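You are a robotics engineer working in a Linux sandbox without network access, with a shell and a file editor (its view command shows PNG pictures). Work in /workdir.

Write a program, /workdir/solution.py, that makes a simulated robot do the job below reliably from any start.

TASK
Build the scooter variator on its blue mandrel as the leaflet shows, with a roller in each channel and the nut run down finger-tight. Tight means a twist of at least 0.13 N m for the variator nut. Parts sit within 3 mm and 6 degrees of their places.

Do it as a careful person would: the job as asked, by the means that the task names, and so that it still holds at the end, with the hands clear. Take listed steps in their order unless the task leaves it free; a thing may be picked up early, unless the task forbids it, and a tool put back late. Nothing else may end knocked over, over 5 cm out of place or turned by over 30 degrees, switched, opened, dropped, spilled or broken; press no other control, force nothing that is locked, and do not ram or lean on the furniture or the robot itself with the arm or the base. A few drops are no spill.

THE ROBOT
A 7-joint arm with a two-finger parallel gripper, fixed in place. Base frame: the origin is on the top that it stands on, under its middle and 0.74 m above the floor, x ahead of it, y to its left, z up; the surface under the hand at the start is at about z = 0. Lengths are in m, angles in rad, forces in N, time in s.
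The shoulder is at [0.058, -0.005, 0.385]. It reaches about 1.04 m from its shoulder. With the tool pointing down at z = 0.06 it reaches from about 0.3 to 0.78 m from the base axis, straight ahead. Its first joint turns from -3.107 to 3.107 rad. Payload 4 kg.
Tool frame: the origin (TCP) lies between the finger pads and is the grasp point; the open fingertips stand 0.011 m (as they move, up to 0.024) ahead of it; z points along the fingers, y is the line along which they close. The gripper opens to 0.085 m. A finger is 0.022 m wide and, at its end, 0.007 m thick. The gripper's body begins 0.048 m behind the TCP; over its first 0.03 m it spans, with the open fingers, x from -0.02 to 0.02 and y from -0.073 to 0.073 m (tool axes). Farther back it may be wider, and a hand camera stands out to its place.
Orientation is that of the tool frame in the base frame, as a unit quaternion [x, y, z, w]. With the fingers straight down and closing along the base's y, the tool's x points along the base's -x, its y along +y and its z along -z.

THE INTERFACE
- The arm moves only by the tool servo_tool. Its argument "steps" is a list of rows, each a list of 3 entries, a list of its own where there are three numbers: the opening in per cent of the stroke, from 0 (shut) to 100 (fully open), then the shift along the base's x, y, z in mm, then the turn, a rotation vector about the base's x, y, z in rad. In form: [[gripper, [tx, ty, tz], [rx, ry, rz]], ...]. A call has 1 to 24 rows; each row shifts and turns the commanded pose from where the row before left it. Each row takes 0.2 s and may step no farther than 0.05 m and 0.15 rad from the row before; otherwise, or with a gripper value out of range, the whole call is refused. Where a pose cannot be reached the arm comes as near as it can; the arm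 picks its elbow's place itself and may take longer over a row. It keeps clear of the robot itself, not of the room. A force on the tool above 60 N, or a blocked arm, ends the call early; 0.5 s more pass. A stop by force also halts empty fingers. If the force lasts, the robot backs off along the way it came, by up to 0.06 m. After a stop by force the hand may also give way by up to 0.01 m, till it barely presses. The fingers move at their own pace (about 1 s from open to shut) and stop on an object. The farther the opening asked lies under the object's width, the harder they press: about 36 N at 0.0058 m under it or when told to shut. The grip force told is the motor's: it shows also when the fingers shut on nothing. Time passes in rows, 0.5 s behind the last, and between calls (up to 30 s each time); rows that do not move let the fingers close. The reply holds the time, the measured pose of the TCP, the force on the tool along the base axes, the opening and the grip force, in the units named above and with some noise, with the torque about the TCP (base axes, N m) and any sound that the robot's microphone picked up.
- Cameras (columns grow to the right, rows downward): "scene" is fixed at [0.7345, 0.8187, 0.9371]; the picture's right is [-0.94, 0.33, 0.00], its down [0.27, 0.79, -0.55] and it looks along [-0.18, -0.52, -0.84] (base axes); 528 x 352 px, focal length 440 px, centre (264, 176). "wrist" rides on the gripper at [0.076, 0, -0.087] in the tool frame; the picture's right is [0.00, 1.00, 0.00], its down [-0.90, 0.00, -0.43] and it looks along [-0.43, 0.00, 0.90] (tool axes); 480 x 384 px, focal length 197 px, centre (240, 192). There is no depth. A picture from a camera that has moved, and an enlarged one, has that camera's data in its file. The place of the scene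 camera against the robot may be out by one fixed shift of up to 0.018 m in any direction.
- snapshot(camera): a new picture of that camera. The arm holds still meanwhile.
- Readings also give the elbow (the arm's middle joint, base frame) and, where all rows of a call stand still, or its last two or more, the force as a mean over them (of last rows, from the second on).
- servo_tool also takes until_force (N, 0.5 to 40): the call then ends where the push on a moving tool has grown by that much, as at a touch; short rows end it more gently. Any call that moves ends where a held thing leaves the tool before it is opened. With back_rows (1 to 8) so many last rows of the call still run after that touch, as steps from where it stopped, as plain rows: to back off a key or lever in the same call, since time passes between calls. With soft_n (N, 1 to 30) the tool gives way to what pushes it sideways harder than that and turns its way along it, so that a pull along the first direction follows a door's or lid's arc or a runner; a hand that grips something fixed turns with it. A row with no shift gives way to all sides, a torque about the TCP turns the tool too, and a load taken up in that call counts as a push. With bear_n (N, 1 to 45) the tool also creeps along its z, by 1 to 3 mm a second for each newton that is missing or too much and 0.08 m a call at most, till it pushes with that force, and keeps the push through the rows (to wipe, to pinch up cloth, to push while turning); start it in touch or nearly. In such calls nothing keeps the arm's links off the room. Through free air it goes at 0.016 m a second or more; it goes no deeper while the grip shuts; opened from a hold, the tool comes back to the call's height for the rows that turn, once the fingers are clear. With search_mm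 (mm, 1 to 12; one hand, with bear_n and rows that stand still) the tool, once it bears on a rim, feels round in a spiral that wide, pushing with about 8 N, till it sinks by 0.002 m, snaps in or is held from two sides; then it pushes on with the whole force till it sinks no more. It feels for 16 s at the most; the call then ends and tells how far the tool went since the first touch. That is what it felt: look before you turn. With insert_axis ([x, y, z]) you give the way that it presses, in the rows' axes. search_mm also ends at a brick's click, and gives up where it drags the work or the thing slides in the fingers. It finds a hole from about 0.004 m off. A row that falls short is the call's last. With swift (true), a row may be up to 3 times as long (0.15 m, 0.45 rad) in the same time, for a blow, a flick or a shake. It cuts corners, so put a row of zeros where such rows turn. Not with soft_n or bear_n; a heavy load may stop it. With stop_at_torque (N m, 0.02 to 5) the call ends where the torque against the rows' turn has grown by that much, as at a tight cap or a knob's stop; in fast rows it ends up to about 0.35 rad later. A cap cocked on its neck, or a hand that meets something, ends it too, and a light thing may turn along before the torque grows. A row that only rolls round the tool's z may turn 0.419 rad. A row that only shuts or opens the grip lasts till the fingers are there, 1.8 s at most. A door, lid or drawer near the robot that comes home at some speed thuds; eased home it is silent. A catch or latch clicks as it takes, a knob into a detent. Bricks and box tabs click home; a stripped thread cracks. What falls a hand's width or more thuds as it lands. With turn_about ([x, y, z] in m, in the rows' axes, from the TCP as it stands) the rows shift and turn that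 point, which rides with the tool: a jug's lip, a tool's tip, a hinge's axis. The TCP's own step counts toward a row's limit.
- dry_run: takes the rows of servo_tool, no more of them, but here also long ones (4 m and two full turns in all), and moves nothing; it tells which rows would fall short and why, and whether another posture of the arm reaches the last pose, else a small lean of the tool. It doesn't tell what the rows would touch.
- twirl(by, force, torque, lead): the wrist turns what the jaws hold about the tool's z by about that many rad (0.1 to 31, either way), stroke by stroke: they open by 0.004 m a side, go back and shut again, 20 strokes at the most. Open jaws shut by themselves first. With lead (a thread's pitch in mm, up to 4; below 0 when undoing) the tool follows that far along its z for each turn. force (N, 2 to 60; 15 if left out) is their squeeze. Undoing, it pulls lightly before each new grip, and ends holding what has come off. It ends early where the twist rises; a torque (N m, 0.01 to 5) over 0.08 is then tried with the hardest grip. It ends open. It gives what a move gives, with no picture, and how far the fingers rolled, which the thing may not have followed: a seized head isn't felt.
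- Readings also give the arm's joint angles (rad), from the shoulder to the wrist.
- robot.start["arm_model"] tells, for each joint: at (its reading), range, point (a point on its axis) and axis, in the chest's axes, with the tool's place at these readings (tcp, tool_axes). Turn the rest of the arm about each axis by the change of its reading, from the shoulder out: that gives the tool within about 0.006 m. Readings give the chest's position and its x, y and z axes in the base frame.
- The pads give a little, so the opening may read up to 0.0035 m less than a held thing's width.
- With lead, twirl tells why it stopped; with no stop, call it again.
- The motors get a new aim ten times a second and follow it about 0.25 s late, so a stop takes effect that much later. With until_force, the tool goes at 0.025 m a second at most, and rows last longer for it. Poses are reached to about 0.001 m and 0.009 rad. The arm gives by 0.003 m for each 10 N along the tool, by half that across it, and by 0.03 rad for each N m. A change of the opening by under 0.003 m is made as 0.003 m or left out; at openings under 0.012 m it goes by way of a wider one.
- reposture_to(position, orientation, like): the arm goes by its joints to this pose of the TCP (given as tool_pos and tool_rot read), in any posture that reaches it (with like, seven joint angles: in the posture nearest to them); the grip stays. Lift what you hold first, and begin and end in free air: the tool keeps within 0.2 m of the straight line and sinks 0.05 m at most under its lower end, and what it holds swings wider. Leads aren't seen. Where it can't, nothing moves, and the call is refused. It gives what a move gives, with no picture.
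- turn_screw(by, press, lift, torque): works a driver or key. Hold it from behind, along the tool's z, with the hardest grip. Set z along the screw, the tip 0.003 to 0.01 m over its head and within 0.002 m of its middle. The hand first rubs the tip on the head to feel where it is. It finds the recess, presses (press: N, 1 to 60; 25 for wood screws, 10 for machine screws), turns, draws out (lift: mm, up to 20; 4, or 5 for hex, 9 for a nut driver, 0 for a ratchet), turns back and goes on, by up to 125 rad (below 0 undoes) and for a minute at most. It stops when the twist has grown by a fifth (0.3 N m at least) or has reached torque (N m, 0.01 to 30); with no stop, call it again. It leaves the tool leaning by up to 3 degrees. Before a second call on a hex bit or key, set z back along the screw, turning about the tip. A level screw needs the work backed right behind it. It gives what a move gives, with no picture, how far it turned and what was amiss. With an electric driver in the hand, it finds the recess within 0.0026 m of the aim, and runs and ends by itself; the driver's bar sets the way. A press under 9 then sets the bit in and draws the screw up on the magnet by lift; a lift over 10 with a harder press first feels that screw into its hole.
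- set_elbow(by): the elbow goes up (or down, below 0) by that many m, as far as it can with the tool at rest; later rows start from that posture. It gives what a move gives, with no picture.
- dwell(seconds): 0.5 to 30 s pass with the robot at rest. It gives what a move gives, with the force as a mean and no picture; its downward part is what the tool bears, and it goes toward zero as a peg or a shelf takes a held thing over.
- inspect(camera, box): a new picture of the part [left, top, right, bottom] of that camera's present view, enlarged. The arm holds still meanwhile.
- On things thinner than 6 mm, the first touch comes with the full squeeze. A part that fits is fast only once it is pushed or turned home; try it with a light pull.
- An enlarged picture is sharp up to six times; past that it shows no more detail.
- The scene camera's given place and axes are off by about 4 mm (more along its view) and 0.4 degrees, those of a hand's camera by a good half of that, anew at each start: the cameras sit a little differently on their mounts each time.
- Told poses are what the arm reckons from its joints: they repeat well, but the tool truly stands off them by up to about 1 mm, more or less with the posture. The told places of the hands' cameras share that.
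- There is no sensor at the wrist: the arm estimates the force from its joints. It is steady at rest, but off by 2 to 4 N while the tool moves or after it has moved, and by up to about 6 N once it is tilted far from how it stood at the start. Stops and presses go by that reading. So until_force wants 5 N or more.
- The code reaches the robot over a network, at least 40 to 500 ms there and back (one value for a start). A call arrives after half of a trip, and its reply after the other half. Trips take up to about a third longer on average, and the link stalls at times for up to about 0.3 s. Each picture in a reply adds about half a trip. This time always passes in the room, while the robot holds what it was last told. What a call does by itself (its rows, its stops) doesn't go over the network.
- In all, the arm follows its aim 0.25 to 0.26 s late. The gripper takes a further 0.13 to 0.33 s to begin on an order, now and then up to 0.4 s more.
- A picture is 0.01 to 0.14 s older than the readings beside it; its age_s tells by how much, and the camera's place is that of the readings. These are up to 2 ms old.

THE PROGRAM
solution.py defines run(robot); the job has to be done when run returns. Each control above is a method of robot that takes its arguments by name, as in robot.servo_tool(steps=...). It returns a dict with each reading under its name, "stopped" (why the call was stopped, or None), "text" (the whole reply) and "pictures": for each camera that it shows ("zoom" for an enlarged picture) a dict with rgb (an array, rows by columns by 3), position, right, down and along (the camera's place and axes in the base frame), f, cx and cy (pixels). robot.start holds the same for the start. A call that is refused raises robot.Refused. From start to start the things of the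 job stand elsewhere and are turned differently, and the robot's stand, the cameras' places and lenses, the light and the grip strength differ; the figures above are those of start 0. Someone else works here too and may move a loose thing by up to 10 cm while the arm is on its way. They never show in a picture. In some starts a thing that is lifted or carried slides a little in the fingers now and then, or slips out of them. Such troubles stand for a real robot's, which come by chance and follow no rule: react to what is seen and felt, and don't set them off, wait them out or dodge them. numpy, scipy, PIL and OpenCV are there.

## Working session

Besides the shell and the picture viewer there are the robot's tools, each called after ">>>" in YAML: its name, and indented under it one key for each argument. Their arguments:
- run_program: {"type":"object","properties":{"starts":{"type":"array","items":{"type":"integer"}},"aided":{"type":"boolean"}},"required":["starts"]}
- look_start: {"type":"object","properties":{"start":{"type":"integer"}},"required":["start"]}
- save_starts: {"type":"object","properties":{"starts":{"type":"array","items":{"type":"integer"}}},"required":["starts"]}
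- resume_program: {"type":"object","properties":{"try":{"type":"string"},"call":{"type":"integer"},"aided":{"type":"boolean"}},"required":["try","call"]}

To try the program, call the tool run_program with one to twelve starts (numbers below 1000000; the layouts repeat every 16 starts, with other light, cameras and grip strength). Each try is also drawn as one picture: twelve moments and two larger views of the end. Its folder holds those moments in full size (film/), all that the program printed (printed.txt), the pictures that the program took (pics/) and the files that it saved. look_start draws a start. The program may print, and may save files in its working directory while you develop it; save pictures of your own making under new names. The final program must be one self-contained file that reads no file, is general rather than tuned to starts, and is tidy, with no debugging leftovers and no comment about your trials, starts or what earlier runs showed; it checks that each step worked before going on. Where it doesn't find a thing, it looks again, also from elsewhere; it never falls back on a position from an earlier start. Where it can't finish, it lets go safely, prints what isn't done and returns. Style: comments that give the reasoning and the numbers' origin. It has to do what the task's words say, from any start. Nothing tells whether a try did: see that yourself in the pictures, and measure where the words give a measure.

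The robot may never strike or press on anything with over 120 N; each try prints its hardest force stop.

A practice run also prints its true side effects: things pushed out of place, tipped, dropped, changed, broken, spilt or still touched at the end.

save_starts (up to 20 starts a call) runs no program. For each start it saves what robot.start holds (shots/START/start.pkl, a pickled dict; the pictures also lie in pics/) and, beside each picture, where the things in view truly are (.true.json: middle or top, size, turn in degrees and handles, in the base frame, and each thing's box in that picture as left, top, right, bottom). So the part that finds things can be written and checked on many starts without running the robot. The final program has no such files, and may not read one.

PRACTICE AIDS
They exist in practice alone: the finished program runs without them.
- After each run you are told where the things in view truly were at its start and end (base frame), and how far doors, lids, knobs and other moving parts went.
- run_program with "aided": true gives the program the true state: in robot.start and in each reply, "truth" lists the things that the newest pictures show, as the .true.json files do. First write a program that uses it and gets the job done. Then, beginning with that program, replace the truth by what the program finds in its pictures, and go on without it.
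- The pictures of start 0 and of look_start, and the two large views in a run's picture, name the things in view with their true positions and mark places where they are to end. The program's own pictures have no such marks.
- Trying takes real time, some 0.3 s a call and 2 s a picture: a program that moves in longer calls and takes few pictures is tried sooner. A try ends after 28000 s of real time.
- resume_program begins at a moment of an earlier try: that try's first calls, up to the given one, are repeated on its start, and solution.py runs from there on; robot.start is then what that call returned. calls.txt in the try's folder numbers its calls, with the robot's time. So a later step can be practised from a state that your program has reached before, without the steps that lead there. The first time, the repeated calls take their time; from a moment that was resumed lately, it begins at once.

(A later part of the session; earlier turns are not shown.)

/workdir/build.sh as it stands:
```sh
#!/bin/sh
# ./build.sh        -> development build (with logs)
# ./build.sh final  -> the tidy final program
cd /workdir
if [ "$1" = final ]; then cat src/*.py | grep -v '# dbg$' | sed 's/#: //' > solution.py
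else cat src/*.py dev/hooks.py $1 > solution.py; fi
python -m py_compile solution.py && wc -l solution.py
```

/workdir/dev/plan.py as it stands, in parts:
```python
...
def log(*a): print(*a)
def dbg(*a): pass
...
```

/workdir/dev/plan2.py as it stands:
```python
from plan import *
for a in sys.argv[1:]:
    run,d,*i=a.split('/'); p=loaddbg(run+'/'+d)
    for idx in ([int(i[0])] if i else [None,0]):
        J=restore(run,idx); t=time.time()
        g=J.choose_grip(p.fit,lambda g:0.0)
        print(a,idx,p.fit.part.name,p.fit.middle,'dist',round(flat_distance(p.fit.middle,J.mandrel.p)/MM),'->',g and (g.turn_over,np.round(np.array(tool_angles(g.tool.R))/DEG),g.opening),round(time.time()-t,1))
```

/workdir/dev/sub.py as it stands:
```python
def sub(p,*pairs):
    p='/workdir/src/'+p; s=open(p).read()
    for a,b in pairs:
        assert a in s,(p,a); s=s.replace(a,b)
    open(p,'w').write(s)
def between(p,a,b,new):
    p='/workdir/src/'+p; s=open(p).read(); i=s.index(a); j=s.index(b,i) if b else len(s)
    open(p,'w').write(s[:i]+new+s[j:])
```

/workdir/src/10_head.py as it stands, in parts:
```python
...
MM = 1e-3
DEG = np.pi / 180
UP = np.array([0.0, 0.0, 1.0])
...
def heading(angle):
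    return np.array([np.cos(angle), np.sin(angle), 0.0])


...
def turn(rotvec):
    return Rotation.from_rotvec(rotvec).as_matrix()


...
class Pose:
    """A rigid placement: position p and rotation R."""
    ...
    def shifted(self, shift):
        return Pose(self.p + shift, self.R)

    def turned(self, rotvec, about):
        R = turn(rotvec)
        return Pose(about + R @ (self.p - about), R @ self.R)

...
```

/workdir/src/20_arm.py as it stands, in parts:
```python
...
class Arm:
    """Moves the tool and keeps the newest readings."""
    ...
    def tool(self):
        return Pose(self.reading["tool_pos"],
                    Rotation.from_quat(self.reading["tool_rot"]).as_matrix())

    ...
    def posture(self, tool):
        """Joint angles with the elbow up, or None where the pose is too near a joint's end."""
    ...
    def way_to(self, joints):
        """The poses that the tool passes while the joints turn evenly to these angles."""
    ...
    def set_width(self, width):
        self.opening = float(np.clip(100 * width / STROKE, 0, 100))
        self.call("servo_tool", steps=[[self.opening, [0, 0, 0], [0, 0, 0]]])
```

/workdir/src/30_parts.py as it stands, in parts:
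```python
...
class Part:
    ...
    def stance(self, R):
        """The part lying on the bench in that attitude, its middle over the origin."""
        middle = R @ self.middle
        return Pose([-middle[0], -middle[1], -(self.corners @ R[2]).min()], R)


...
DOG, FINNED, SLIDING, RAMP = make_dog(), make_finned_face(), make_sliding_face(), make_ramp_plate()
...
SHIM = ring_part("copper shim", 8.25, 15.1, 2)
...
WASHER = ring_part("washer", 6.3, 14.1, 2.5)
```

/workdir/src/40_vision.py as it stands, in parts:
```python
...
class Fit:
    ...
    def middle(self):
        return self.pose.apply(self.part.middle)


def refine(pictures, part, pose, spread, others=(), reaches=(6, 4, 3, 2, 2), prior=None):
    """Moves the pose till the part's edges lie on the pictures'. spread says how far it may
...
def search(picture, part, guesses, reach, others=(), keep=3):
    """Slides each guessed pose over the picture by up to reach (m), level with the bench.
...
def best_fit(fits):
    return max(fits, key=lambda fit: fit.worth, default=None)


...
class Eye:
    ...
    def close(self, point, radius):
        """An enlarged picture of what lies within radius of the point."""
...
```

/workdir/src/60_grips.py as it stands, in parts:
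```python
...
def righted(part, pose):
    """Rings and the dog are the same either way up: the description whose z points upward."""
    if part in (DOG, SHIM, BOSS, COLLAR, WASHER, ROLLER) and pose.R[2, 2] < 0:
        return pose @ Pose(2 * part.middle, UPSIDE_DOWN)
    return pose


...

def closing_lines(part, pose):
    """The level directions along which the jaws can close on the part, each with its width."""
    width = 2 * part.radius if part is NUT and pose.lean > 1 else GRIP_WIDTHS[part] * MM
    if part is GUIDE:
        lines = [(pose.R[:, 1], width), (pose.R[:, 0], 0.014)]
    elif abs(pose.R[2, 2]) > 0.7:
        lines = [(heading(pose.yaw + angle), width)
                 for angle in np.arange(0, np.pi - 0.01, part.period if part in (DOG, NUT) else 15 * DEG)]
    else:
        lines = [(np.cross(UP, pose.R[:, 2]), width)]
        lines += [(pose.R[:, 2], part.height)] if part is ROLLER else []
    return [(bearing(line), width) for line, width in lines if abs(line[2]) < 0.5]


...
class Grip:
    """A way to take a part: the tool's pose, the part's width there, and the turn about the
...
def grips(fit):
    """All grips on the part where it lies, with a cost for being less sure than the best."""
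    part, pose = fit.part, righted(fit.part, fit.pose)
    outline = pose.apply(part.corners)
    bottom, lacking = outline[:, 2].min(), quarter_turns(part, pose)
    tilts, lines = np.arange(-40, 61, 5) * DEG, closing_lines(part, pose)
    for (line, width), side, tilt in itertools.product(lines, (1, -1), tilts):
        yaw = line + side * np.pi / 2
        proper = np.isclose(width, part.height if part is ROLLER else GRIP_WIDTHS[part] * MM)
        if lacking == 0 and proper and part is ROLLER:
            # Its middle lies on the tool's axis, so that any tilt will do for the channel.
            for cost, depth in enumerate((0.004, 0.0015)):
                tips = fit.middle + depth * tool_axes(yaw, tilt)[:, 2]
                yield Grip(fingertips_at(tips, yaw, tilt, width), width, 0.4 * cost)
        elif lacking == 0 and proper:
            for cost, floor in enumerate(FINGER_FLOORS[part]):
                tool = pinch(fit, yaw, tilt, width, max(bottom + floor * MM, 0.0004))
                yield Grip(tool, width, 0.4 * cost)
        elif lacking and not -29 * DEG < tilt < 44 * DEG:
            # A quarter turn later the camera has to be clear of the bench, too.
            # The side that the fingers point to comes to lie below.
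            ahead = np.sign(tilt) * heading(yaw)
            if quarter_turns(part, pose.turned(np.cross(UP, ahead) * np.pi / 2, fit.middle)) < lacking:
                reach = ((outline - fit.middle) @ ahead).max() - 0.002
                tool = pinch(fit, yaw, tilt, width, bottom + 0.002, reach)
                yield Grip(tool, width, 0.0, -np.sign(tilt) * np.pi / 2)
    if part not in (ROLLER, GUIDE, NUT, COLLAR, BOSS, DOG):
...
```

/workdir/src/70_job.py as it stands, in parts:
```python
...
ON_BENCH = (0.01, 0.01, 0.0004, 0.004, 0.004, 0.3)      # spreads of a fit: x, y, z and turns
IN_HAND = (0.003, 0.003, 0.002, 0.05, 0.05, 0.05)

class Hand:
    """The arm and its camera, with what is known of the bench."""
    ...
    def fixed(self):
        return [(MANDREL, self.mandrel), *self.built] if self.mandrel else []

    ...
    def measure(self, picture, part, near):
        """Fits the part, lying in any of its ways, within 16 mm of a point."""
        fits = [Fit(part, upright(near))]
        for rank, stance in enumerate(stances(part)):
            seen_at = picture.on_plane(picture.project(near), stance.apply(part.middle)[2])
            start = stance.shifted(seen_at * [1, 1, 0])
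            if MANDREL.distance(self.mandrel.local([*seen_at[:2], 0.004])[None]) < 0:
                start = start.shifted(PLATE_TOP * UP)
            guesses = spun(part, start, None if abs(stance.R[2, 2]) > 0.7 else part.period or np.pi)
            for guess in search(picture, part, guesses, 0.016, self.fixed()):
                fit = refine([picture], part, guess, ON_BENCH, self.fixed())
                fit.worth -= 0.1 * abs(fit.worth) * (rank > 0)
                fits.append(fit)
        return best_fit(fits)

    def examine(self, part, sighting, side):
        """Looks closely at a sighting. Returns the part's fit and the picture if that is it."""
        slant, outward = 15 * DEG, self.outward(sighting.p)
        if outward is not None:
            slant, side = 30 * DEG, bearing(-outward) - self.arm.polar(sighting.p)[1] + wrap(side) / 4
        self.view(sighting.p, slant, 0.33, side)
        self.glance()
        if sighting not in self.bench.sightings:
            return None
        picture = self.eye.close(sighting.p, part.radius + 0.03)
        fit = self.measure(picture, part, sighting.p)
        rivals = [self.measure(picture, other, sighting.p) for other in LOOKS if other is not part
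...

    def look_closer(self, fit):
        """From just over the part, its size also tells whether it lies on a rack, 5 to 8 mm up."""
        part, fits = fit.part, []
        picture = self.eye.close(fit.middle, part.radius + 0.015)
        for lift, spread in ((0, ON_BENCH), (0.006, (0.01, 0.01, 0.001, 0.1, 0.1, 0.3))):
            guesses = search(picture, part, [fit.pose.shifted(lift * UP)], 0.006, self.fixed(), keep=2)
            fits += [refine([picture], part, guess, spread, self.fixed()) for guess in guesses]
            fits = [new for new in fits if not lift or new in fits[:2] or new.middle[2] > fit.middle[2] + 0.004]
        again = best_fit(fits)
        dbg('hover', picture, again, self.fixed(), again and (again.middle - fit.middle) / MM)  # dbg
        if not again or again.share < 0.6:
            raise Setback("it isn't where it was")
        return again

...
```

```bash
cd /workdir/dev && cat > ed.py <<'EOF'
from sub import *
sub('70_job.py',
('''                fits.append(fit)
        return best_fit(fits)

    def examine''','''                fits.append(fit)
        level = best_fit(fits)
        if part in (DOG, FINNED, SLIDING, RAMP, SHIM, WASHER) and level.share < 0.85:
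            # A disc that has fallen may lean on whatever it fell on.
            guesses = [part.stance(turn(heading(side) * lean * DEG) @ level.pose.R)
                       .shifted(level.middle * [1, 1, 0])
                       for side in np.arange(0, 360, 45) * DEG for lean in (6, 12, 19)]
            for guess in search(picture, part, guesses, 0.012, self.fixed()):
                fit = refine([picture], part, guess, ASLANT, self.fixed())
                fit.worth -= 0.15 * abs(fit.worth)
                fits += [fit] * (fit.pose.lean > 3 * DEG)
        return best_fit(fits)

    def examine'''),
("IN_HAND = (","ASLANT = (0.01, 0.01, 0.001, 0.1, 0.1, 0.3)\nIN_HAND = ("))
between('70_job.py','    def look_closer(','        dbg(\'hover\'','''    def look_closer(self, fit):
        """From just over the part, its size also tells whether it lies on a rack, 5 to 8 mm up."""
        part = fit.part
        picture = self.eye.close(fit.middle, part.radius + 0.015)

        def fits(lift, spread):
            guesses = search(picture, part, [fit.pose.shifted(lift * UP)], 0.006, self.fixed(), keep=2)
            return [refine([picture], part, guess, spread, self.fixed()) for guess in guesses]

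        raised = [new for new in fits(0.006, ASLANT) if new.middle[2] > fit.middle[2] + 0.004]
        again = best_fit(fits(0, ASLANT if slant_of(part, fit.pose).any() else ON_BENCH) + raised)
''')
sub('60_grips.py',
('''def closing_lines(''','''def slant_of(part, pose):
    """The turn by which a part that lies face up is out of level, if by over 3 degrees."""
    pose = righted(part, pose)
    return np.cross(UP, pose.R[:, 2]) * (3 * DEG < pose.lean < 45 * DEG)


def closing_lines('''),
('''    part, pose = fit.part, righted(fit.part, fit.pose)
    outline =''','''    part, slant = fit.part, slant_of(fit.part, fit.pose)
    pose = righted(part, fit.pose).turned(-slant, fit.middle)
    outline ='''),
('''                yield Grip(tool, width, 0.4 * cost)
''','''                yield Grip(tool.turned(slant, fit.middle), width, 0.4 * cost)
'''))
EOF
python ed.py && cat > drop.py <<'EOF'


# ---- drop injection (development only): opens the jaws at a random moment of a carry ----
import random as _random
_RND = _random.Random()
_DROP = dict(left=None, chance={}, default=0.3, count=0, most=5)
_take0 = Hand.take
def _take(self, fit, grip):
    if not _DROP.get('seeded'):
        _RND.seed(int(self.mandrel.p[0] * 1e7)); _DROP['seeded'] = True
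    _DROP['left'] = None
    _take0(self, fit, grip)
    key = fit.part.name
    if _DROP['count'] < _DROP['most'] and _DROP.get('last') != (key, len(self.built)) and _RND.random() < _DROP['chance'].get(key, _DROP['default']):
        _DROP['left'] = _RND.uniform(*_DROP.get('span', (0.0, 2.3))); _DROP['last'] = (key, len(self.built))
Hand.take = _take
_move0, _swing0 = Arm.move, Arm.swing
def _lose(arm):
    _DROP['left'] = None; _DROP['count'] += 1
    log('INJECT drop at', arm.tool.p / MM)
    arm.set_width(arm.width + 0.003); arm.set_width(0.0)
def _between(a, b, k):
    return Pose(a.p + (b.p - a.p) * k, turn(Rotation.from_matrix(b.R @ a.R.T).as_rotvec() * k) @ a.R)
def _move(self, *goals, **o):
    if _DROP['left'] is not None and self.opening == 0 and len(goals) == 1 and 'until_force' not in o:
        if _DROP['left'] < 1:
            k = _DROP['left']; _DROP['left'] = None
            _move0(self, _between(self.aim, goals[0], k), **o); _lose(self)
        else: _DROP['left'] -= 1
    return _move0(self, *goals, **o)
def _swing(self, tool):
    if _DROP['left'] is not None and self.opening == 0:
        if _DROP['left'] < 1:
            way = self.way_to(self.posture(tool)); k = int(_DROP['left'] * len(way)); _DROP['left'] = None
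            if k: _move0(self, *way[:k], step=0.045)
            _lose(self)
        else: _DROP['left'] -= 1
    return _swing0(self, tool)
Arm.move, Arm.swing = _move, _swing
_DROP['chance'] = {'roller': 0.1, 'slide guide': 0.2}
EOF
cd .. && ./build.sh
```

```text
2053 solution.py
```

>>> run_program:
  starts: [3,4,9,10,12,13,14,17,22,23,27,31]

```text
start 3: the program ran to its end; ended at 1949 s after 749 calls; force stops 0; side effects: none; picture: runs/020_start3/film.png
truly, at the start (base frame, m): starter dog middle [0.382, 0.25, 0.005], turned -105.0 degrees; finned drive face middle [0.655, 0.483, 0.016], turned -158.0 degrees; copper shim middle [0.499, 0.18, 0.015], turned -133.0 degrees; long drive boss middle [0.69, 0.314, 0.018], turned 119.0 degrees; sliding face middle [0.862, 0.308, 0.021], turned -124.0 degrees; roller weight middle [0.55, 0.246, 0.01], turned -59.0 degrees; roller weight middle [0.619, 0.363, 0.01], turned 110.0 degrees; roller weight middle [0.729, 0.206, 0.01], turned 56.0 degrees; roller weight middle [0.445, -0.075, 0.01], turned -4.0 degrees; roller weight middle [0.55, -0.11, 0.01], turned 43.0 degrees; roller weight middle [0.665, 0.147, 0.01], turned 140.0 degrees; ramp plate middle [0.532, 0.035, 0.009], turned -70.0 degrees; slide guide middle [0.6, 0.261, 0.008], turned -32.0 degrees; slide guide middle [0.54, -0.159, 0.008], turned 150.0 degrees; slide guide middle [0.36, 0.111, 0.008], turned -46.0 degrees; spacer collar middle [0.506, 0.398, 0.006], turned 154.0 degrees
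truly, at the end (base frame, m): finned drive face middle [0.633, 0.216, 0.05], turned -163.0 degrees; sliding face middle [0.633, 0.216, 0.088], turned -136.0 degrees; ramp plate middle [0.633, 0.216, 0.106], turned -16.0 degrees; slide guide middle [0.646, 0.261, 0.102], turned 74.0 degrees; slide guide middle [0.587, 0.205, 0.102], turned -164.0 degrees; slide guide middle [0.666, 0.182, 0.102], turned -46.0 degrees; spacer collar middle [0.633, 0.216, 0.121], turned 123.0 degrees; steel washer middle [0.633, 0.216, 0.128], turned -162.0 degrees; variator nut middle [0.633, 0.216, 0.136], turned 137.0 degrees; shim rest middle [0.479, 0.158, 0.007], turned -133.0 degrees; roller holder middle [0.735, 0.12, 0.004], turned -135.0 degrees
starter dog: it isn't where it was
The variator is built and its nut is tight.

start 4: the program ran to its end; ended at 1967 s after 877 calls; force stops 0; side effects: none; picture: runs/020_start4/film.png
truly, at the start (base frame, m): starter dog middle [0.195, 0.645, 0.005], turned 29.0 degrees; finned drive face middle [0.16, 0.768, 0.016], turned 5.0 degrees; copper shim middle [0.203, 0.468, 0.015], turned -103.0 degrees; long drive boss middle [0.338, 0.706, 0.018], turned 136.0 degrees; sliding face middle [0.401, 0.81, 0.021], turned -75.0 degrees; roller weight middle [0.351, 0.647, 0.01], turned -90.0 degrees; roller weight middle [0.477, 0.533, 0.01], turned -38.0 degrees; roller weight middle [0.381, 0.581, 0.01], turned 33.0 degrees; roller weight middle [0.205, 0.586, 0.01], turned -120.0 degrees; roller weight middle [0.472, 0.588, 0.008], turned -98.0 degrees; roller weight middle [0.282, 0.288, 0.01], turned 153.0 degrees; ramp plate middle [0.325, 0.445, 0.009], turned -125.0 degrees; slide guide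 middle [0.427, 0.292, 0.008], turned 103.0 degrees; slide guide middle [0.364, 0.311, 0.008], turned -65.0 degrees; slide guide middle [0.233, 0.291, 0.008], turned 31.0 degrees; spacer collar middle [0.13, 0.431, 0.006], turned -179.0 degrees
truly, at the end (base frame, m): finned drive face middle [0.295, 0.6, 0.05], turned -15.0 degrees; sliding face middle [0.295, 0.6, 0.088], turned -91.0 degrees; ramp plate middle [0.295, 0.6, 0.106], turned -91.0 degrees; slide guide middle [0.271, 0.56, 0.102], turned -121.0 degrees; slide guide middle [0.272, 0.641, 0.102], turned 119.0 degrees; slide guide middle [0.342, 0.599, 0.102], turned -1.0 degrees; spacer collar middle [0.295, 0.6, 0.121], turned 171.0 degrees; steel washer middle [0.295, 0.6, 0.128], turned -100.0 degrees; variator nut middle [0.295, 0.6, 0.136], turned 61.0 degrees; shim rest middle [0.196, 0.439, 0.007], turned -103.0 degrees; roller holder middle [0.436, 0.606, 0.004], turned -90.0 degrees; variator leaflet middle [0.614, 0.535, 0.133], turned -90.0 degrees
sliding face: the arm fell short of its aim
roller: the fingers met something
roller: the fingers met something
roller: it isn't where it was
roller: it slipped out
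roller: it slipped out
The variator is built and its nut is tight.

start 9: the program ran to its end; ended at 1724 s after 713 calls; force stops 0; side effects: none; picture: runs/020_start9/film.png
truly, at the start (base frame, m): starter dog middle [0.633, 0.453, 0.005], turned 58.0 degrees; finned drive face middle [0.763, 0.407, 0.016], turned 61.0 degrees; copper shim middle [0.478, 0.187, 0.015], turned -136.0 degrees; long drive boss middle [0.749, 0.21, 0.018], turned 152.0 degrees; sliding face middle [0.872, 0.283, 0.021], turned 109.0 degrees; roller weight middle [0.681, 0.052, 0.017], turned 152.0 degrees; roller weight middle [0.521, 0.39, 0.01], turned -2.0 degrees; roller weight middle [0.568, 0.306, 0.01], turned 167.0 degrees; roller weight middle [0.612, 0.344, 0.01], turned 89.0 degrees; roller weight middle [0.617, 0.009, 0.01], turned 165.0 degrees; roller weight middle [0.393, 0.042, 0.01], turned -132.0 degrees; ramp plate middle [0.53, 0.074, 0.009], turned 119.0 degrees; slide guide middle [0.519, 0.318, 0.008], turned 79.0 degrees; slide guide middle [0.753, 0.056, 0.008], turned -89.0 degrees; slide guide middle [0.403, 0.328, 0.008], turned -169.0 degrees; spacer collar middle [0.636, 0.112, 0.006], turned 113.0 degrees
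truly, at the end (base frame, m): finned drive face middle [0.633, 0.215, 0.05], turned 36.0 degrees; sliding face middle [0.633, 0.215, 0.088], turned 105.0 degrees; ramp plate middle [0.633, 0.216, 0.106], turned 105.0 degrees; slide guide middle [0.645, 0.261, 0.102], turned 76.0 degrees; slide guide middle [0.666, 0.182, 0.102], turned -45.0 degrees; slide guide middle [0.588, 0.203, 0.102], turned -165.0 degrees; spacer collar middle [0.633, 0.216, 0.121], turned 37.0 degrees; steel washer middle [0.633, 0.216, 0.128], turned -167.0 degrees; variator nut middle [0.633, 0.216, 0.136], turned -165.0 degrees; shim rest middle [0.456, 0.166, 0.007], turned -136.0 degrees; roller holder middle [0.731, 0.109, 0.004], turned -135.0 degrees
finned drive face: it isn't where it was
nut: it slipped out
The variator is built and its nut is tight.

start 10: the program ran to its end; ended at 1669 s after 690 calls; force stops 0; side effects: none; picture: runs/020_start10/film.png
truly, at the start (base frame, m): starter dog middle [0.527, 0.372, 0.005], turned 33.0 degrees; finned drive face middle [0.657, 0.319, 0.016], turned -139.0 degrees; copper shim middle [0.376, 0.179, 0.015], turned -144.0 degrees; long drive boss middle [0.711, 0.417, 0.018], turned 135.0 degrees; sliding face middle [0.785, 0.247, 0.021], turned -130.0 degrees; roller weight middle [0.601, 0.118, 0.01], turned -88.0 degrees; roller weight middle [0.513, 0.304, 0.01], turned -137.0 degrees; roller weight middle [0.432, 0.236, 0.01], turned 50.0 degrees; roller weight middle [0.412, 0.286, 0.01], turned -76.0 degrees; roller weight middle [0.649, 0.188, 0.01], turned -152.0 degrees; roller weight middle [0.328, -0.098, 0.01], turned -113.0 degrees; ramp plate middle [0.46, 0.08, 0.009], turned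 -162.0 degrees; slide guide middle [0.329, 0.024, 0.008], turned 74.0 degrees; slide guide middle [0.289, -0.062, 0.008], turned -88.0 degrees; slide guide middle [0.428, -0.092, 0.008], turned 71.0 degrees; spacer collar middle [0.564, 0.27, 0.006], turned 12.0 degrees
truly, at the end (base frame, m): finned drive face middle [0.527, 0.18, 0.05], turned -139.0 degrees; sliding face middle [0.527, 0.18, 0.088], turned -135.0 degrees; ramp plate middle [0.527, 0.18, 0.106], turned -135.0 degrees; slide guide middle [0.56, 0.146, 0.102], turned -45.0 degrees; slide guide middle [0.481, 0.167, 0.102], turned -165.0 degrees; slide guide middle [0.539, 0.225, 0.102], turned 75.0 degrees; spacer collar middle [0.527, 0.18, 0.121], turned -27.0 degrees; steel washer middle [0.527, 0.18, 0.128], turned -149.0 degrees; variator nut middle [0.527, 0.18, 0.136], turned -106.0 degrees; shim rest middle [0.352, 0.162, 0.007], turned -144.0 degrees; roller holder middle [0.629, 0.085, 0.004], turned -135.0 degrees
drive boss: there is no room for the fingers
The variator is built and its nut is tight.

start 12: the program ran to its end; ended at 1602 s after 678 calls; force stops 0; side effects: none; picture: runs/020_start12/film.png
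truly, at the start (base frame, m): starter dog middle [0.095, 0.624, 0.005], turned 75.0 degrees; finned drive face middle [0.233, 0.798, 0.016], turned -92.0 degrees; copper shim middle [0.198, 0.409, 0.015], turned -84.0 degrees; long drive boss middle [0.116, 0.707, 0.018], turned 158.0 degrees; sliding face middle [0.408, 0.774, 0.021], turned -112.0 degrees; roller weight middle [0.457, 0.402, 0.01], turned 52.0 degrees; roller weight middle [0.177, 0.601, 0.01], turned -18.0 degrees; roller weight middle [0.445, 0.479, 0.015], turned -2.0 degrees; roller weight middle [0.359, 0.599, 0.01], turned -142.0 degrees; roller weight middle [0.247, 0.222, 0.01], turned -138.0 degrees; roller weight middle [0.198, 0.558, 0.01], turned 24.0 degrees; ramp plate middle [0.325, 0.395, 0.009], turned -125.0 degrees; slide guide middle [0.117, 0.346, 0.008], turned 145.0 degrees; slide guide middle [0.107, 0.409, 0.008], turned -146.0 degrees; slide guide middle [0.378, 0.247, 0.008], turned -54.0 degrees; spacer collar middle [0.308, 0.277, 0.006], turned -163.0 degrees
truly, at the end (base frame, m): finned drive face middle [0.295, 0.55, 0.05], turned -111.0 degrees; sliding face middle [0.295, 0.55, 0.088], turned -90.0 degrees; ramp plate middle [0.295, 0.55, 0.106], turned -90.0 degrees; slide guide middle [0.342, 0.55, 0.102], turned 0.0 degrees; slide guide middle [0.271, 0.591, 0.102], turned 121.0 degrees; slide guide middle [0.271, 0.509, 0.102], turned -119.0 degrees; spacer collar middle [0.295, 0.55, 0.121], turned -141.0 degrees; steel washer middle [0.295, 0.551, 0.128], turned -100.0 degrees; variator nut middle [0.295, 0.55, 0.136], turned 121.0 degrees; shim rest middle [0.201, 0.38, 0.007], turned -84.0 degrees; roller holder middle [0.435, 0.555, 0.004],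 turned -90.0 degrees; variator leaflet middle [0.626, 0.491, 0.133], turned -90.0 degrees
roller: the fingers didn't close on it
The variator is built and its nut is tight.

start 13: the program ran to its end; ended at 1727 s after 758 calls; force stops 0; side effects: none; picture: runs/020_start13/film.png
truly, at the start (base frame, m): starter dog middle [0.114, 0.582, 0.005], turned -98.0 degrees; finned drive face middle [0.154, 0.821, 0.016], turned -65.0 degrees; copper shim middle [0.16, 0.474, 0.015], turned -98.0 degrees; long drive boss middle [0.272, 0.699, 0.018], turned 33.0 degrees; sliding face middle [0.366, 0.817, 0.021], turned -78.0 degrees; roller weight middle [0.381, 0.716, 0.01], turned 112.0 degrees; roller weight middle [0.468, 0.633, 0.01], turned 143.0 degrees; roller weight middle [0.355, 0.61, 0.01], turned -36.0 degrees; roller weight middle [0.373, 0.258, 0.01], turned -154.0 degrees; roller weight middle [0.454, 0.338, 0.01], turned -27.0 degrees; roller weight middle [0.399, 0.607, 0.01], turned -38.0 degrees; ramp plate middle [0.315, 0.446, 0.009], turned -156.0 degrees; slide guide middle [0.478, 0.282, 0.008], turned 139.0 degrees; slide guide middle [0.273, 0.295, 0.008], turned 74.0 degrees; slide guide middle [0.314, 0.333, 0.008], turned 160.0 degrees; spacer collar middle [0.396, 0.319, 0.006], turned -56.0 degrees
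truly, at the end (base frame, m): finned drive face middle [0.295, 0.6, 0.05], turned -83.0 degrees; sliding face middle [0.295, 0.6, 0.088], turned -90.0 degrees; ramp plate middle [0.295, 0.6, 0.106], turned -90.0 degrees; slide guide middle [0.271, 0.559, 0.102], turned -120.0 degrees; slide guide middle [0.341, 0.6, 0.102], turned 0.0 degrees; slide guide middle [0.271, 0.641, 0.102], turned 120.0 degrees; spacer collar middle [0.295, 0.6, 0.121], turned -28.0 degrees; steel washer middle [0.295, 0.6, 0.128], turned -120.0 degrees; variator nut middle [0.295, 0.6, 0.136], turned 61.0 degrees; shim rest middle [0.156, 0.444, 0.007], turned -98.0 degrees; roller holder middle [0.431, 0.6, 0.004], turned -90.0 degrees; variator leaflet middle [0.599, 0.537, 0.133], turned -92.0 degrees
roller: the fingers met something
The variator is built and its nut is tight.

start 14: the program ran to its end; ended at 1717 s after 767 calls; force stops 0; side effects: none; picture: runs/020_start14/film.png
truly, at the start (base frame, m): starter dog middle [0.168, 0.609, 0.005], turned -100.0 degrees; finned drive face middle [0.111, 0.795, 0.016], turned 137.0 degrees; copper shim middle [0.136, 0.51, 0.015], turned -85.0 degrees; long drive boss middle [0.379, 0.598, 0.018], turned 5.0 degrees; sliding face middle [0.386, 0.751, 0.021], turned -92.0 degrees; roller weight middle [0.271, 0.625, 0.01], turned 75.0 degrees; roller weight middle [0.232, 0.577, 0.01], turned 125.0 degrees; roller weight middle [0.38, 0.247, 0.01], turned -30.0 degrees; roller weight middle [0.052, 0.531, 0.01], turned -16.0 degrees; roller weight middle [0.333, 0.263, 0.01], turned -7.0 degrees; roller weight middle [0.212, 0.495, 0.01], turned 129.0 degrees; ramp plate middle [0.325, 0.395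, 0.009], turned -125.0 degrees; slide guide middle [0.48, 0.428, 0.008], turned -146.0 degrees; slide guide middle [0.21, 0.311, 0.008], turned -179.0 degrees; slide guide middle [0.458, 0.355, 0.008], turned 79.0 degrees; spacer collar middle [0.491, 0.642, 0.006], turned 172.0 degrees
truly, at the end (base frame, m): finned drive face middle [0.295, 0.55, 0.05], turned 115.0 degrees; sliding face middle [0.296, 0.55, 0.088], turned -89.0 degrees; ramp plate middle [0.295, 0.55, 0.106], turned -89.0 degrees; slide guide middle [0.271, 0.59, 0.102], turned 121.0 degrees; slide guide middle [0.343, 0.551, 0.102], turned 1.0 degrees; slide guide middle [0.273, 0.509, 0.102], turned -120.0 degrees; spacer collar middle [0.295, 0.55, 0.121], turned 56.0 degrees; steel washer middle [0.295, 0.55, 0.128], turned -100.0 degrees; variator nut middle [0.295, 0.55, 0.136], turned -115.0 degrees; shim rest middle [0.139, 0.48, 0.007], turned -85.0 degrees; roller holder middle [0.435, 0.555, 0.004], turned -90.0 degrees
roller: it slipped out
The variator is built and its nut is tight.

start 17: the program ran to its end; ended at 2245 s after 1335 calls; force stops 0; side effects: none; picture: runs/020_start17/film.png
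truly, at the start (base frame, m): starter dog middle [0.519, 0.281, 0.005], turned -23.0 degrees; finned drive face middle [0.619, 0.506, 0.016], turned -105.0 degrees; copper shim middle [0.456, 0.199, 0.015], turned -154.0 degrees; long drive boss middle [0.689, 0.304, 0.018], turned 172.0 degrees; sliding face middle [0.808, 0.336, 0.021], turned -133.0 degrees; roller weight middle [0.635, -0.004, 0.01], turned 52.0 degrees; roller weight middle [0.553, -0.144, 0.01], turned -134.0 degrees; roller weight middle [0.607, 0.328, 0.01], turned -145.0 degrees; roller weight middle [0.446, 0.061, 0.01], turned -168.0 degrees; roller weight middle [0.686, 0.155, 0.01], turned 18.0 degrees; roller weight middle [0.72, 0.028, 0.01], turned 61.0 degrees; ramp plate middle [0.554, 0.081, 0.009], turned 142.0 degrees; slide guide middle [0.458, 0.319, 0.008], turned -92.0 degrees; slide guide middle [0.349, 0.133, 0.008], turned -169.0 degrees; slide guide middle [0.544, -0.052, 0.008], turned -152.0 degrees; spacer collar middle [0.333, 0.069, 0.006], turned 176.0 degrees
truly, at the end (base frame, m): finned drive face middle [0.633, 0.216, 0.05], turned -139.0 degrees; long drive boss middle [0.633, 0.216, 0.085], turned -119.0 degrees; sliding face middle [0.634, 0.216, 0.088], turned -135.0 degrees; roller weight middle [0.614, 0.196, 0.088], turned 45.0 degrees; roller weight middle [0.607, 0.223, 0.088], turned 165.0 degrees; roller weight middle [0.653, 0.235, 0.088], turned -135.0 degrees; roller weight middle [0.66, 0.209, 0.088], turned 165.0 degrees; roller weight middle [0.627, 0.242, 0.088], turned 105.0 degrees; ramp plate middle [0.554, 0.081, 0.009], turned 142.0 degrees; slide guide middle [0.458, 0.319, 0.008], turned -92.0 degrees; slide guide middle [0.349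, 0.133, 0.008], turned -169.0 degrees; slide guide middle [0.544, -0.052, 0.008], turned -152.0 degrees; spacer collar middle [0.333, 0.069, 0.006], turned 176.0 degrees; steel washer middle [0.402, 0.173, 0.015], turned -154.0 degrees; variator nut middle [0.676, 0.366, 0.007], turned 179.0 degrees
drive boss: it slipped out
drive boss: it slipped out
roller: it slipped out
Not finished, as no roller was found. Still to do: fit the roller, fit the ramp plate, fit the slide guide, fit the slide guide, fit the slide guide, fit the spacer collar, fit the washer, fit the nut, run the nut down.

start 22: the program ran to its end; ended at 1581 s after 670 calls; force stops 0; side effects: none; picture: runs/020_start22/film.png
truly, at the start (base frame, m): starter dog middle [0.44, 0.304, 0.005], turned 135.0 degrees; finned drive face middle [0.571, 0.369, 0.016], turned -43.0 degrees; copper shim middle [0.329, 0.124, 0.015], turned -139.0 degrees; long drive boss middle [0.326, 0.222, 0.018], turned 108.0 degrees; sliding face middle [0.722, 0.215, 0.021], turned 50.0 degrees; roller weight middle [0.456, -0.113, 0.01], turned 68.0 degrees; roller weight middle [0.438, 0.209, 0.01], turned -145.0 degrees; roller weight middle [0.406, 0.177, 0.01], turned -149.0 degrees; roller weight middle [0.518, 0.254, 0.01], turned 86.0 degrees; roller weight middle [0.405, 0.255, 0.01], turned -69.0 degrees; roller weight middle [0.603, 0.19, 0.01], turned 154.0 degrees; ramp plate middle [0.392, 0.013, 0.009], turned -116.0 degrees; slide guide middle [0.25, 0.272, 0.008], turned 8.0 degrees; slide guide middle [0.26, -0.018, 0.008], turned 17.0 degrees; slide guide middle [0.49, -0.076, 0.008], turned -43.0 degrees; spacer collar middle [0.176, 0.051, 0.006], turned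 88.0 degrees
truly, at the end (base frame, m): finned drive face middle [0.492, 0.145, 0.05], turned -49.0 degrees; sliding face middle [0.492, 0.144, 0.088], turned 105.0 degrees; ramp plate middle [0.492, 0.145, 0.106], turned -135.0 degrees; slide guide middle [0.525, 0.111, 0.102], turned -44.0 degrees; slide guide middle [0.504, 0.19, 0.102], turned 75.0 degrees; slide guide middle [0.447, 0.132, 0.102], turned -166.0 degrees; spacer collar middle [0.492, 0.145, 0.121], turned 90.0 degrees; steel washer middle [0.492, 0.144, 0.128], turned -143.0 degrees; variator nut middle [0.491, 0.145, 0.136], turned -103.0 degrees; shim rest middle [0.306, 0.105, 0.007], turned -139.0 degrees; roller holder middle [0.594, 0.049, 0.004], turned -135.0 degrees; variator leaflet middle [0.685, -0.104, 0.133], turned -135.0 degrees
The variator is built and its nut is tight.

start 23: the program ran to its end; ended at 1775 s after 851 calls; force stops 0; side effects: none; picture: runs/020_start23/film.png
truly, at the start (base frame, m): starter dog middle [0.323, 0.614, 0.005], turned 94.0 degrees; finned drive face middle [0.064, 0.722, 0.016], turned 31.0 degrees; copper shim middle [0.105, 0.419, 0.015], turned -67.0 degrees; long drive boss middle [0.223, 0.358, 0.018], turned 47.0 degrees; sliding face middle [0.287, 0.736, 0.021], turned 155.0 degrees; roller weight middle [0.406, 0.709, 0.01], turned -92.0 degrees; roller weight middle [0.316, 0.547, 0.01], turned 17.0 degrees; roller weight middle [0.382, 0.411, 0.017], turned 120.0 degrees; roller weight middle [0.372, 0.219, 0.01], turned 161.0 degrees; roller weight middle [0.285, 0.389, 0.01], turned 66.0 degrees; roller weight middle [0.431, 0.483, 0.01], turned 32.0 degrees; ramp plate middle [0.09, 0.541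, 0.009], turned -35.0 degrees; slide guide middle [0.302, 0.472, 0.008], turned -134.0 degrees; slide guide middle [0.364, 0.329, 0.008], turned -140.0 degrees; slide guide middle [0.435, 0.443, 0.008], turned -7.0 degrees; spacer collar middle [0.289, 0.263, 0.006], turned 14.0 degrees
truly, at the end (base frame, m): finned drive face middle [0.245, 0.5, 0.05], turned 71.0 degrees; sliding face middle [0.245, 0.5, 0.088], turned 150.0 degrees; ramp plate middle [0.245, 0.5, 0.106], turned -90.0 degrees; slide guide middle [0.291, 0.5, 0.102], turned 0.0 degrees; slide guide middle [0.221, 0.541, 0.102], turned 120.0 degrees; slide guide middle [0.221, 0.46, 0.102], turned -119.0 degrees; spacer collar middle [0.245, 0.5, 0.121], turned 17.0 degrees; steel washer middle [0.245, 0.501, 0.128], turned -112.0 degrees; variator nut middle [0.245, 0.5, 0.136], turned 62.0 degrees; shim rest middle [0.116, 0.391, 0.007], turned -67.0 degrees; roller holder middle [0.385, 0.505, 0.004], turned -90.0 degrees
sliding face: it slipped out
roller: it slipped out
The variator is built and its nut is tight.

start 27: the program ran to its end; ended at 1804 s after 704 calls; force stops 0; side effects: none; picture: runs/020_start27/film.png
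truly, at the start (base frame, m): starter dog middle [0.73, 0.307, 0.005], turned 62.0 degrees; finned drive face middle [0.718, 0.491, 0.016], turned -130.0 degrees; copper shim middle [0.471, 0.188, 0.015], turned -158.0 degrees; long drive boss middle [0.611, 0.39, 0.018], turned 111.0 degrees; sliding face middle [0.883, 0.276, 0.021], turned -48.0 degrees; roller weight middle [0.662, 0.124, 0.01], turned -162.0 degrees; roller weight middle [0.82, 0.129, 0.01], turned 131.0 degrees; roller weight middle [0.743, 0.223, 0.01], turned 19.0 degrees; roller weight middle [0.543, 0.25, 0.01], turned 169.0 degrees; roller weight middle [0.612, -0.012, 0.01], turned -29.0 degrees; roller weight middle [0.604, 0.334, 0.01], turned 114.0 degrees; ramp plate middle [0.542, 0.079, 0.009], turned -162.0 degrees; slide guide middle [0.42, 0.279, 0.008], turned -91.0 degrees; slide guide middle [0.58, -0.031, 0.008], turned -103.0 degrees; slide guide middle [0.522, -0.097, 0.008], turned 175.0 degrees; spacer collar middle [0.356, 0.114, 0.006], turned 67.0 degrees
truly, at the end (base frame, m): finned drive face middle [0.633, 0.215, 0.05], turned -138.0 degrees; sliding face middle [0.633, 0.215, 0.088], turned -15.0 degrees; ramp plate middle [0.633, 0.216, 0.106], turned -135.0 degrees; slide guide middle [0.645, 0.261, 0.102], turned 75.0 degrees; slide guide middle [0.666, 0.182, 0.102], turned -45.0 degrees; slide guide middle [0.587, 0.203, 0.102], turned -165.0 degrees; spacer collar middle [0.633, 0.215, 0.121], turned 56.0 degrees; steel washer middle [0.633, 0.215, 0.128], turned -161.0 degrees; variator nut middle [0.633, 0.216, 0.136], turned 15.0 degrees; shim rest middle [0.444, 0.177, 0.007], turned -158.0 degrees; roller holder middle [0.735, 0.12, 0.004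], turned -135.0 degrees
The variator is built and its nut is tight.

start 31: the program ran to its end; ended at 1917 s after 756 calls; force stops 0; side effects: none; picture: runs/020_start31/film.png
truly, at the start (base frame, m): starter dog middle [0.554, 0.242, 0.005], turned -36.0 degrees; finned drive face middle [0.548, 0.404, 0.016], turned 152.0 degrees; copper shim middle [0.336, 0.225, 0.015], turned -120.0 degrees; long drive boss middle [0.455, -0.025, 0.018], turned 134.0 degrees; sliding face middle [0.729, 0.269, 0.021], turned -128.0 degrees; roller weight middle [0.393, 0.106, 0.01], turned -49.0 degrees; roller weight middle [0.403, 0.04, 0.01], turned -6.0 degrees; roller weight middle [0.622, 0.0, 0.01], turned -142.0 degrees; roller weight middle [0.522, -0.025, 0.008], turned -20.0 degrees; roller weight middle [0.302, 0.05, 0.01], turned 130.0 degrees; roller weight middle [0.403, 0.187, 0.01], turned 36.0 degrees; ramp plate middle [0.428, 0.284, 0.009], turned 47.0 degrees; slide guide middle [0.285, 0.098, 0.008], turned -37.0 degrees; slide guide middle [0.282, -0.015, 0.008], turned 18.0 degrees; slide guide middle [0.406, -0.045, 0.008], turned -37.0 degrees; spacer collar middle [0.246, -0.075, 0.006], turned -20.0 degrees
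truly, at the end (base frame, m): finned drive face middle [0.491, 0.145, 0.05], turned 175.0 degrees; sliding face middle [0.491, 0.145, 0.088], turned -14.0 degrees; ramp plate middle [0.492, 0.145, 0.106], turned -14.0 degrees; slide guide middle [0.525, 0.112, 0.102], turned -44.0 degrees; slide guide middle [0.446, 0.132, 0.102], turned -164.0 degrees; slide guide middle [0.503, 0.19, 0.102], turned 76.0 degrees; spacer collar middle [0.492, 0.145, 0.121], turned -28.0 degrees; steel washer middle [0.492, 0.145, 0.128], turned -174.0 degrees; variator nut middle [0.491, 0.145, 0.136], turned 17.0 degrees; shim rest middle [0.321, 0.198, 0.007], turned -120.0 degrees; roller holder middle [0.603, 0.079, 0.004], turned -138.0 degrees; variator leaflet middle [0.708, -0.1, 0.133], turned -134.0 degrees
The variator is built and its nut is tight.
```

```bash
cd /workdir; grep -n "SETBACK\|^==" runs/020_start17/log.txt | tail -22; awk '/SETBACK it slipped/{n++} n>=3' runs/020_start17/log.txt | grep -v "  go t" | head -50 | cut -c1-170
```

```text
69:== starter dog 0 t 163
100:== finned drive face 0 t 219
136:== copper shim 0 t 309
166:== drive boss 0 t 366
181:SETBACK it slipped out at [688.7 303.5 181.4]
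183:== drive boss 1 t 400
391:SETBACK it slipped out at [563.2 -235.0 230.3]
392:== drive boss 2 t 1018
493:== sliding face 0 t 1319
522:== roller 0 t 1390
555:== roller 0 t 1470
588:== roller 0 t 1527
619:== roller 0 t 1579
638:SETBACK it slipped out at [650.6 -148.7 216.2]
639:== roller 1 t 1630
675:== roller 0 t 1692
708:== roller 0 t 1751
SETBACK it slipped out at [650.6 -148.7 216.2]
== roller 1 t 1630
  d085_find_roller 0.762 at [552.9 -144.1 10.2] 0.404 []
  hue 0.999
  grip cost 0.0493 yaw/tilt 62.8 0 open 0.027 turn None r 0.513
  d086_hover_roller 0.929 at [553.5 -143.7 11.5] [0.62 0.47 1.3]
  lower  miss [-0.04 0.25 -0.34] [-0.1, 0.4, 1.0]
  closed 14.7 for 15 19.6
  d087_hand_roller 0.974 at [602.8 223.6 114.9] [-0.22 0.15 0.38] [-0.25 18.0 -0.33] 
  d088_turn_sliding 0.939 at [633.1 215.8 88.4] -0.0524 [0.67 -0.00 66.9]
  lower  miss [-0.07 0.19 -1.1] [0.1, 1.5, 0.1]
  reached 6.09 over seat; left -1.13
  d089_turn_sliding 0.963 at [632.8 215.7 88.1] -0.000166 [0.36 -0.07 66.6]
  d090_check_roller 0.798 at [605.4 223.0 91.1] [0.0 0.0 0.98]
  off [-0.65 0.25 2.9] 165
STATE 9 call 963
== roller 0 t 1692
  d091_find_roller 0.718 at [393.5 372.0 10.3] 0.314 []
  hue 1
  grip cost 0.0619 yaw/tilt 0.851 0 open 0.027 turn None r 0.499
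  d092_hover_roller 0.906 at [393.9 372.4 11.7] [0.48 0.36 1.4]
  lower  miss [0.16 0.24 0.22] [-0.8, 0.2, 1.1]
  closed 14.7 for 15 19.1
  d093_hand_roller 0.982 at [625.2 245.6 114.8] [0.00 0.10 0.11] [-0.19 11.7 -0.01] 
  d094_turn_sliding 0.924 at [633.2 216.0 88.4] 0.0186 [0.67 0.21 66.9]
  lower  miss [0.19 0.32 -0.33] [-0.3, 1.8, 0.7]
  reached 6.61 over seat; left -0.328
  d095_turn_sliding 0.949 at [633.1 215.8 88.1] -0.285 [0.59 0.10 66.6]
  d096_check_roller 0.856 at [625.9 243.3 90.7] [0.99 0.94]
  off [0.05 0.64 2.6] 105
STATE 10 call 995
== roller 0 t 1751
  d097_find_roller 0.486 at [549.7 125.4 10.1] 0.102 [('copper shim', 0.18), ('nut', 0.28)]
  hue 0.984
  d098_find_roller 0.514 at [675.6 366.4 7.5] 0.12 [('copper shim', 0.41), ('nut', 0.93)]
  hue 0.787
  d099_find_roller 0.366 at [551.4 128.6 10.0] -0.00839 [('copper shim', 0.19), ('nut', 0.3)]
  hue 0.89
  d100_find_roller 0.504 at [676.2 366.5 7.5] 0.11 [('copper shim', 0.44), ('nut', 0.92)]
  hue 0.783
  REFUSED [1.4 -0.10 -0.05 1.9 -0.00 1.4 -0.63] [1.5 0.16 0.0 1.7 0.13 1.2 -0.69]
  d101_find_roller 0.308 at [561.3 123.2 10.1] -0.066 [('copper shim', 0.18), ('nut', 0.2)]
  hue 0.997
  d102_find_roller 0.575 at [676.0 366.4 7.4] 0.171 [('copper shim', 0.43), ('nut', 0.93)]
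  hue 0.777
  REFUSED [1.4 -0.10 -0.06 1.9 -0.01 1.4 0.65] [1.5 0.16 0.0 1.7 -0.13 1.2 0.69]
  d103_find_roller 0.427 at [559.9 126.4 10.0] 0.0485 [('copper shim', 0.13), ('nut', 0.22)]
  hue 0.971
  d104_find_roller 0.525 at [675.9 366.2 7.5] 0.129 [('copper shim', 0.42), ('nut', 0.93)]
  hue 0.785
```

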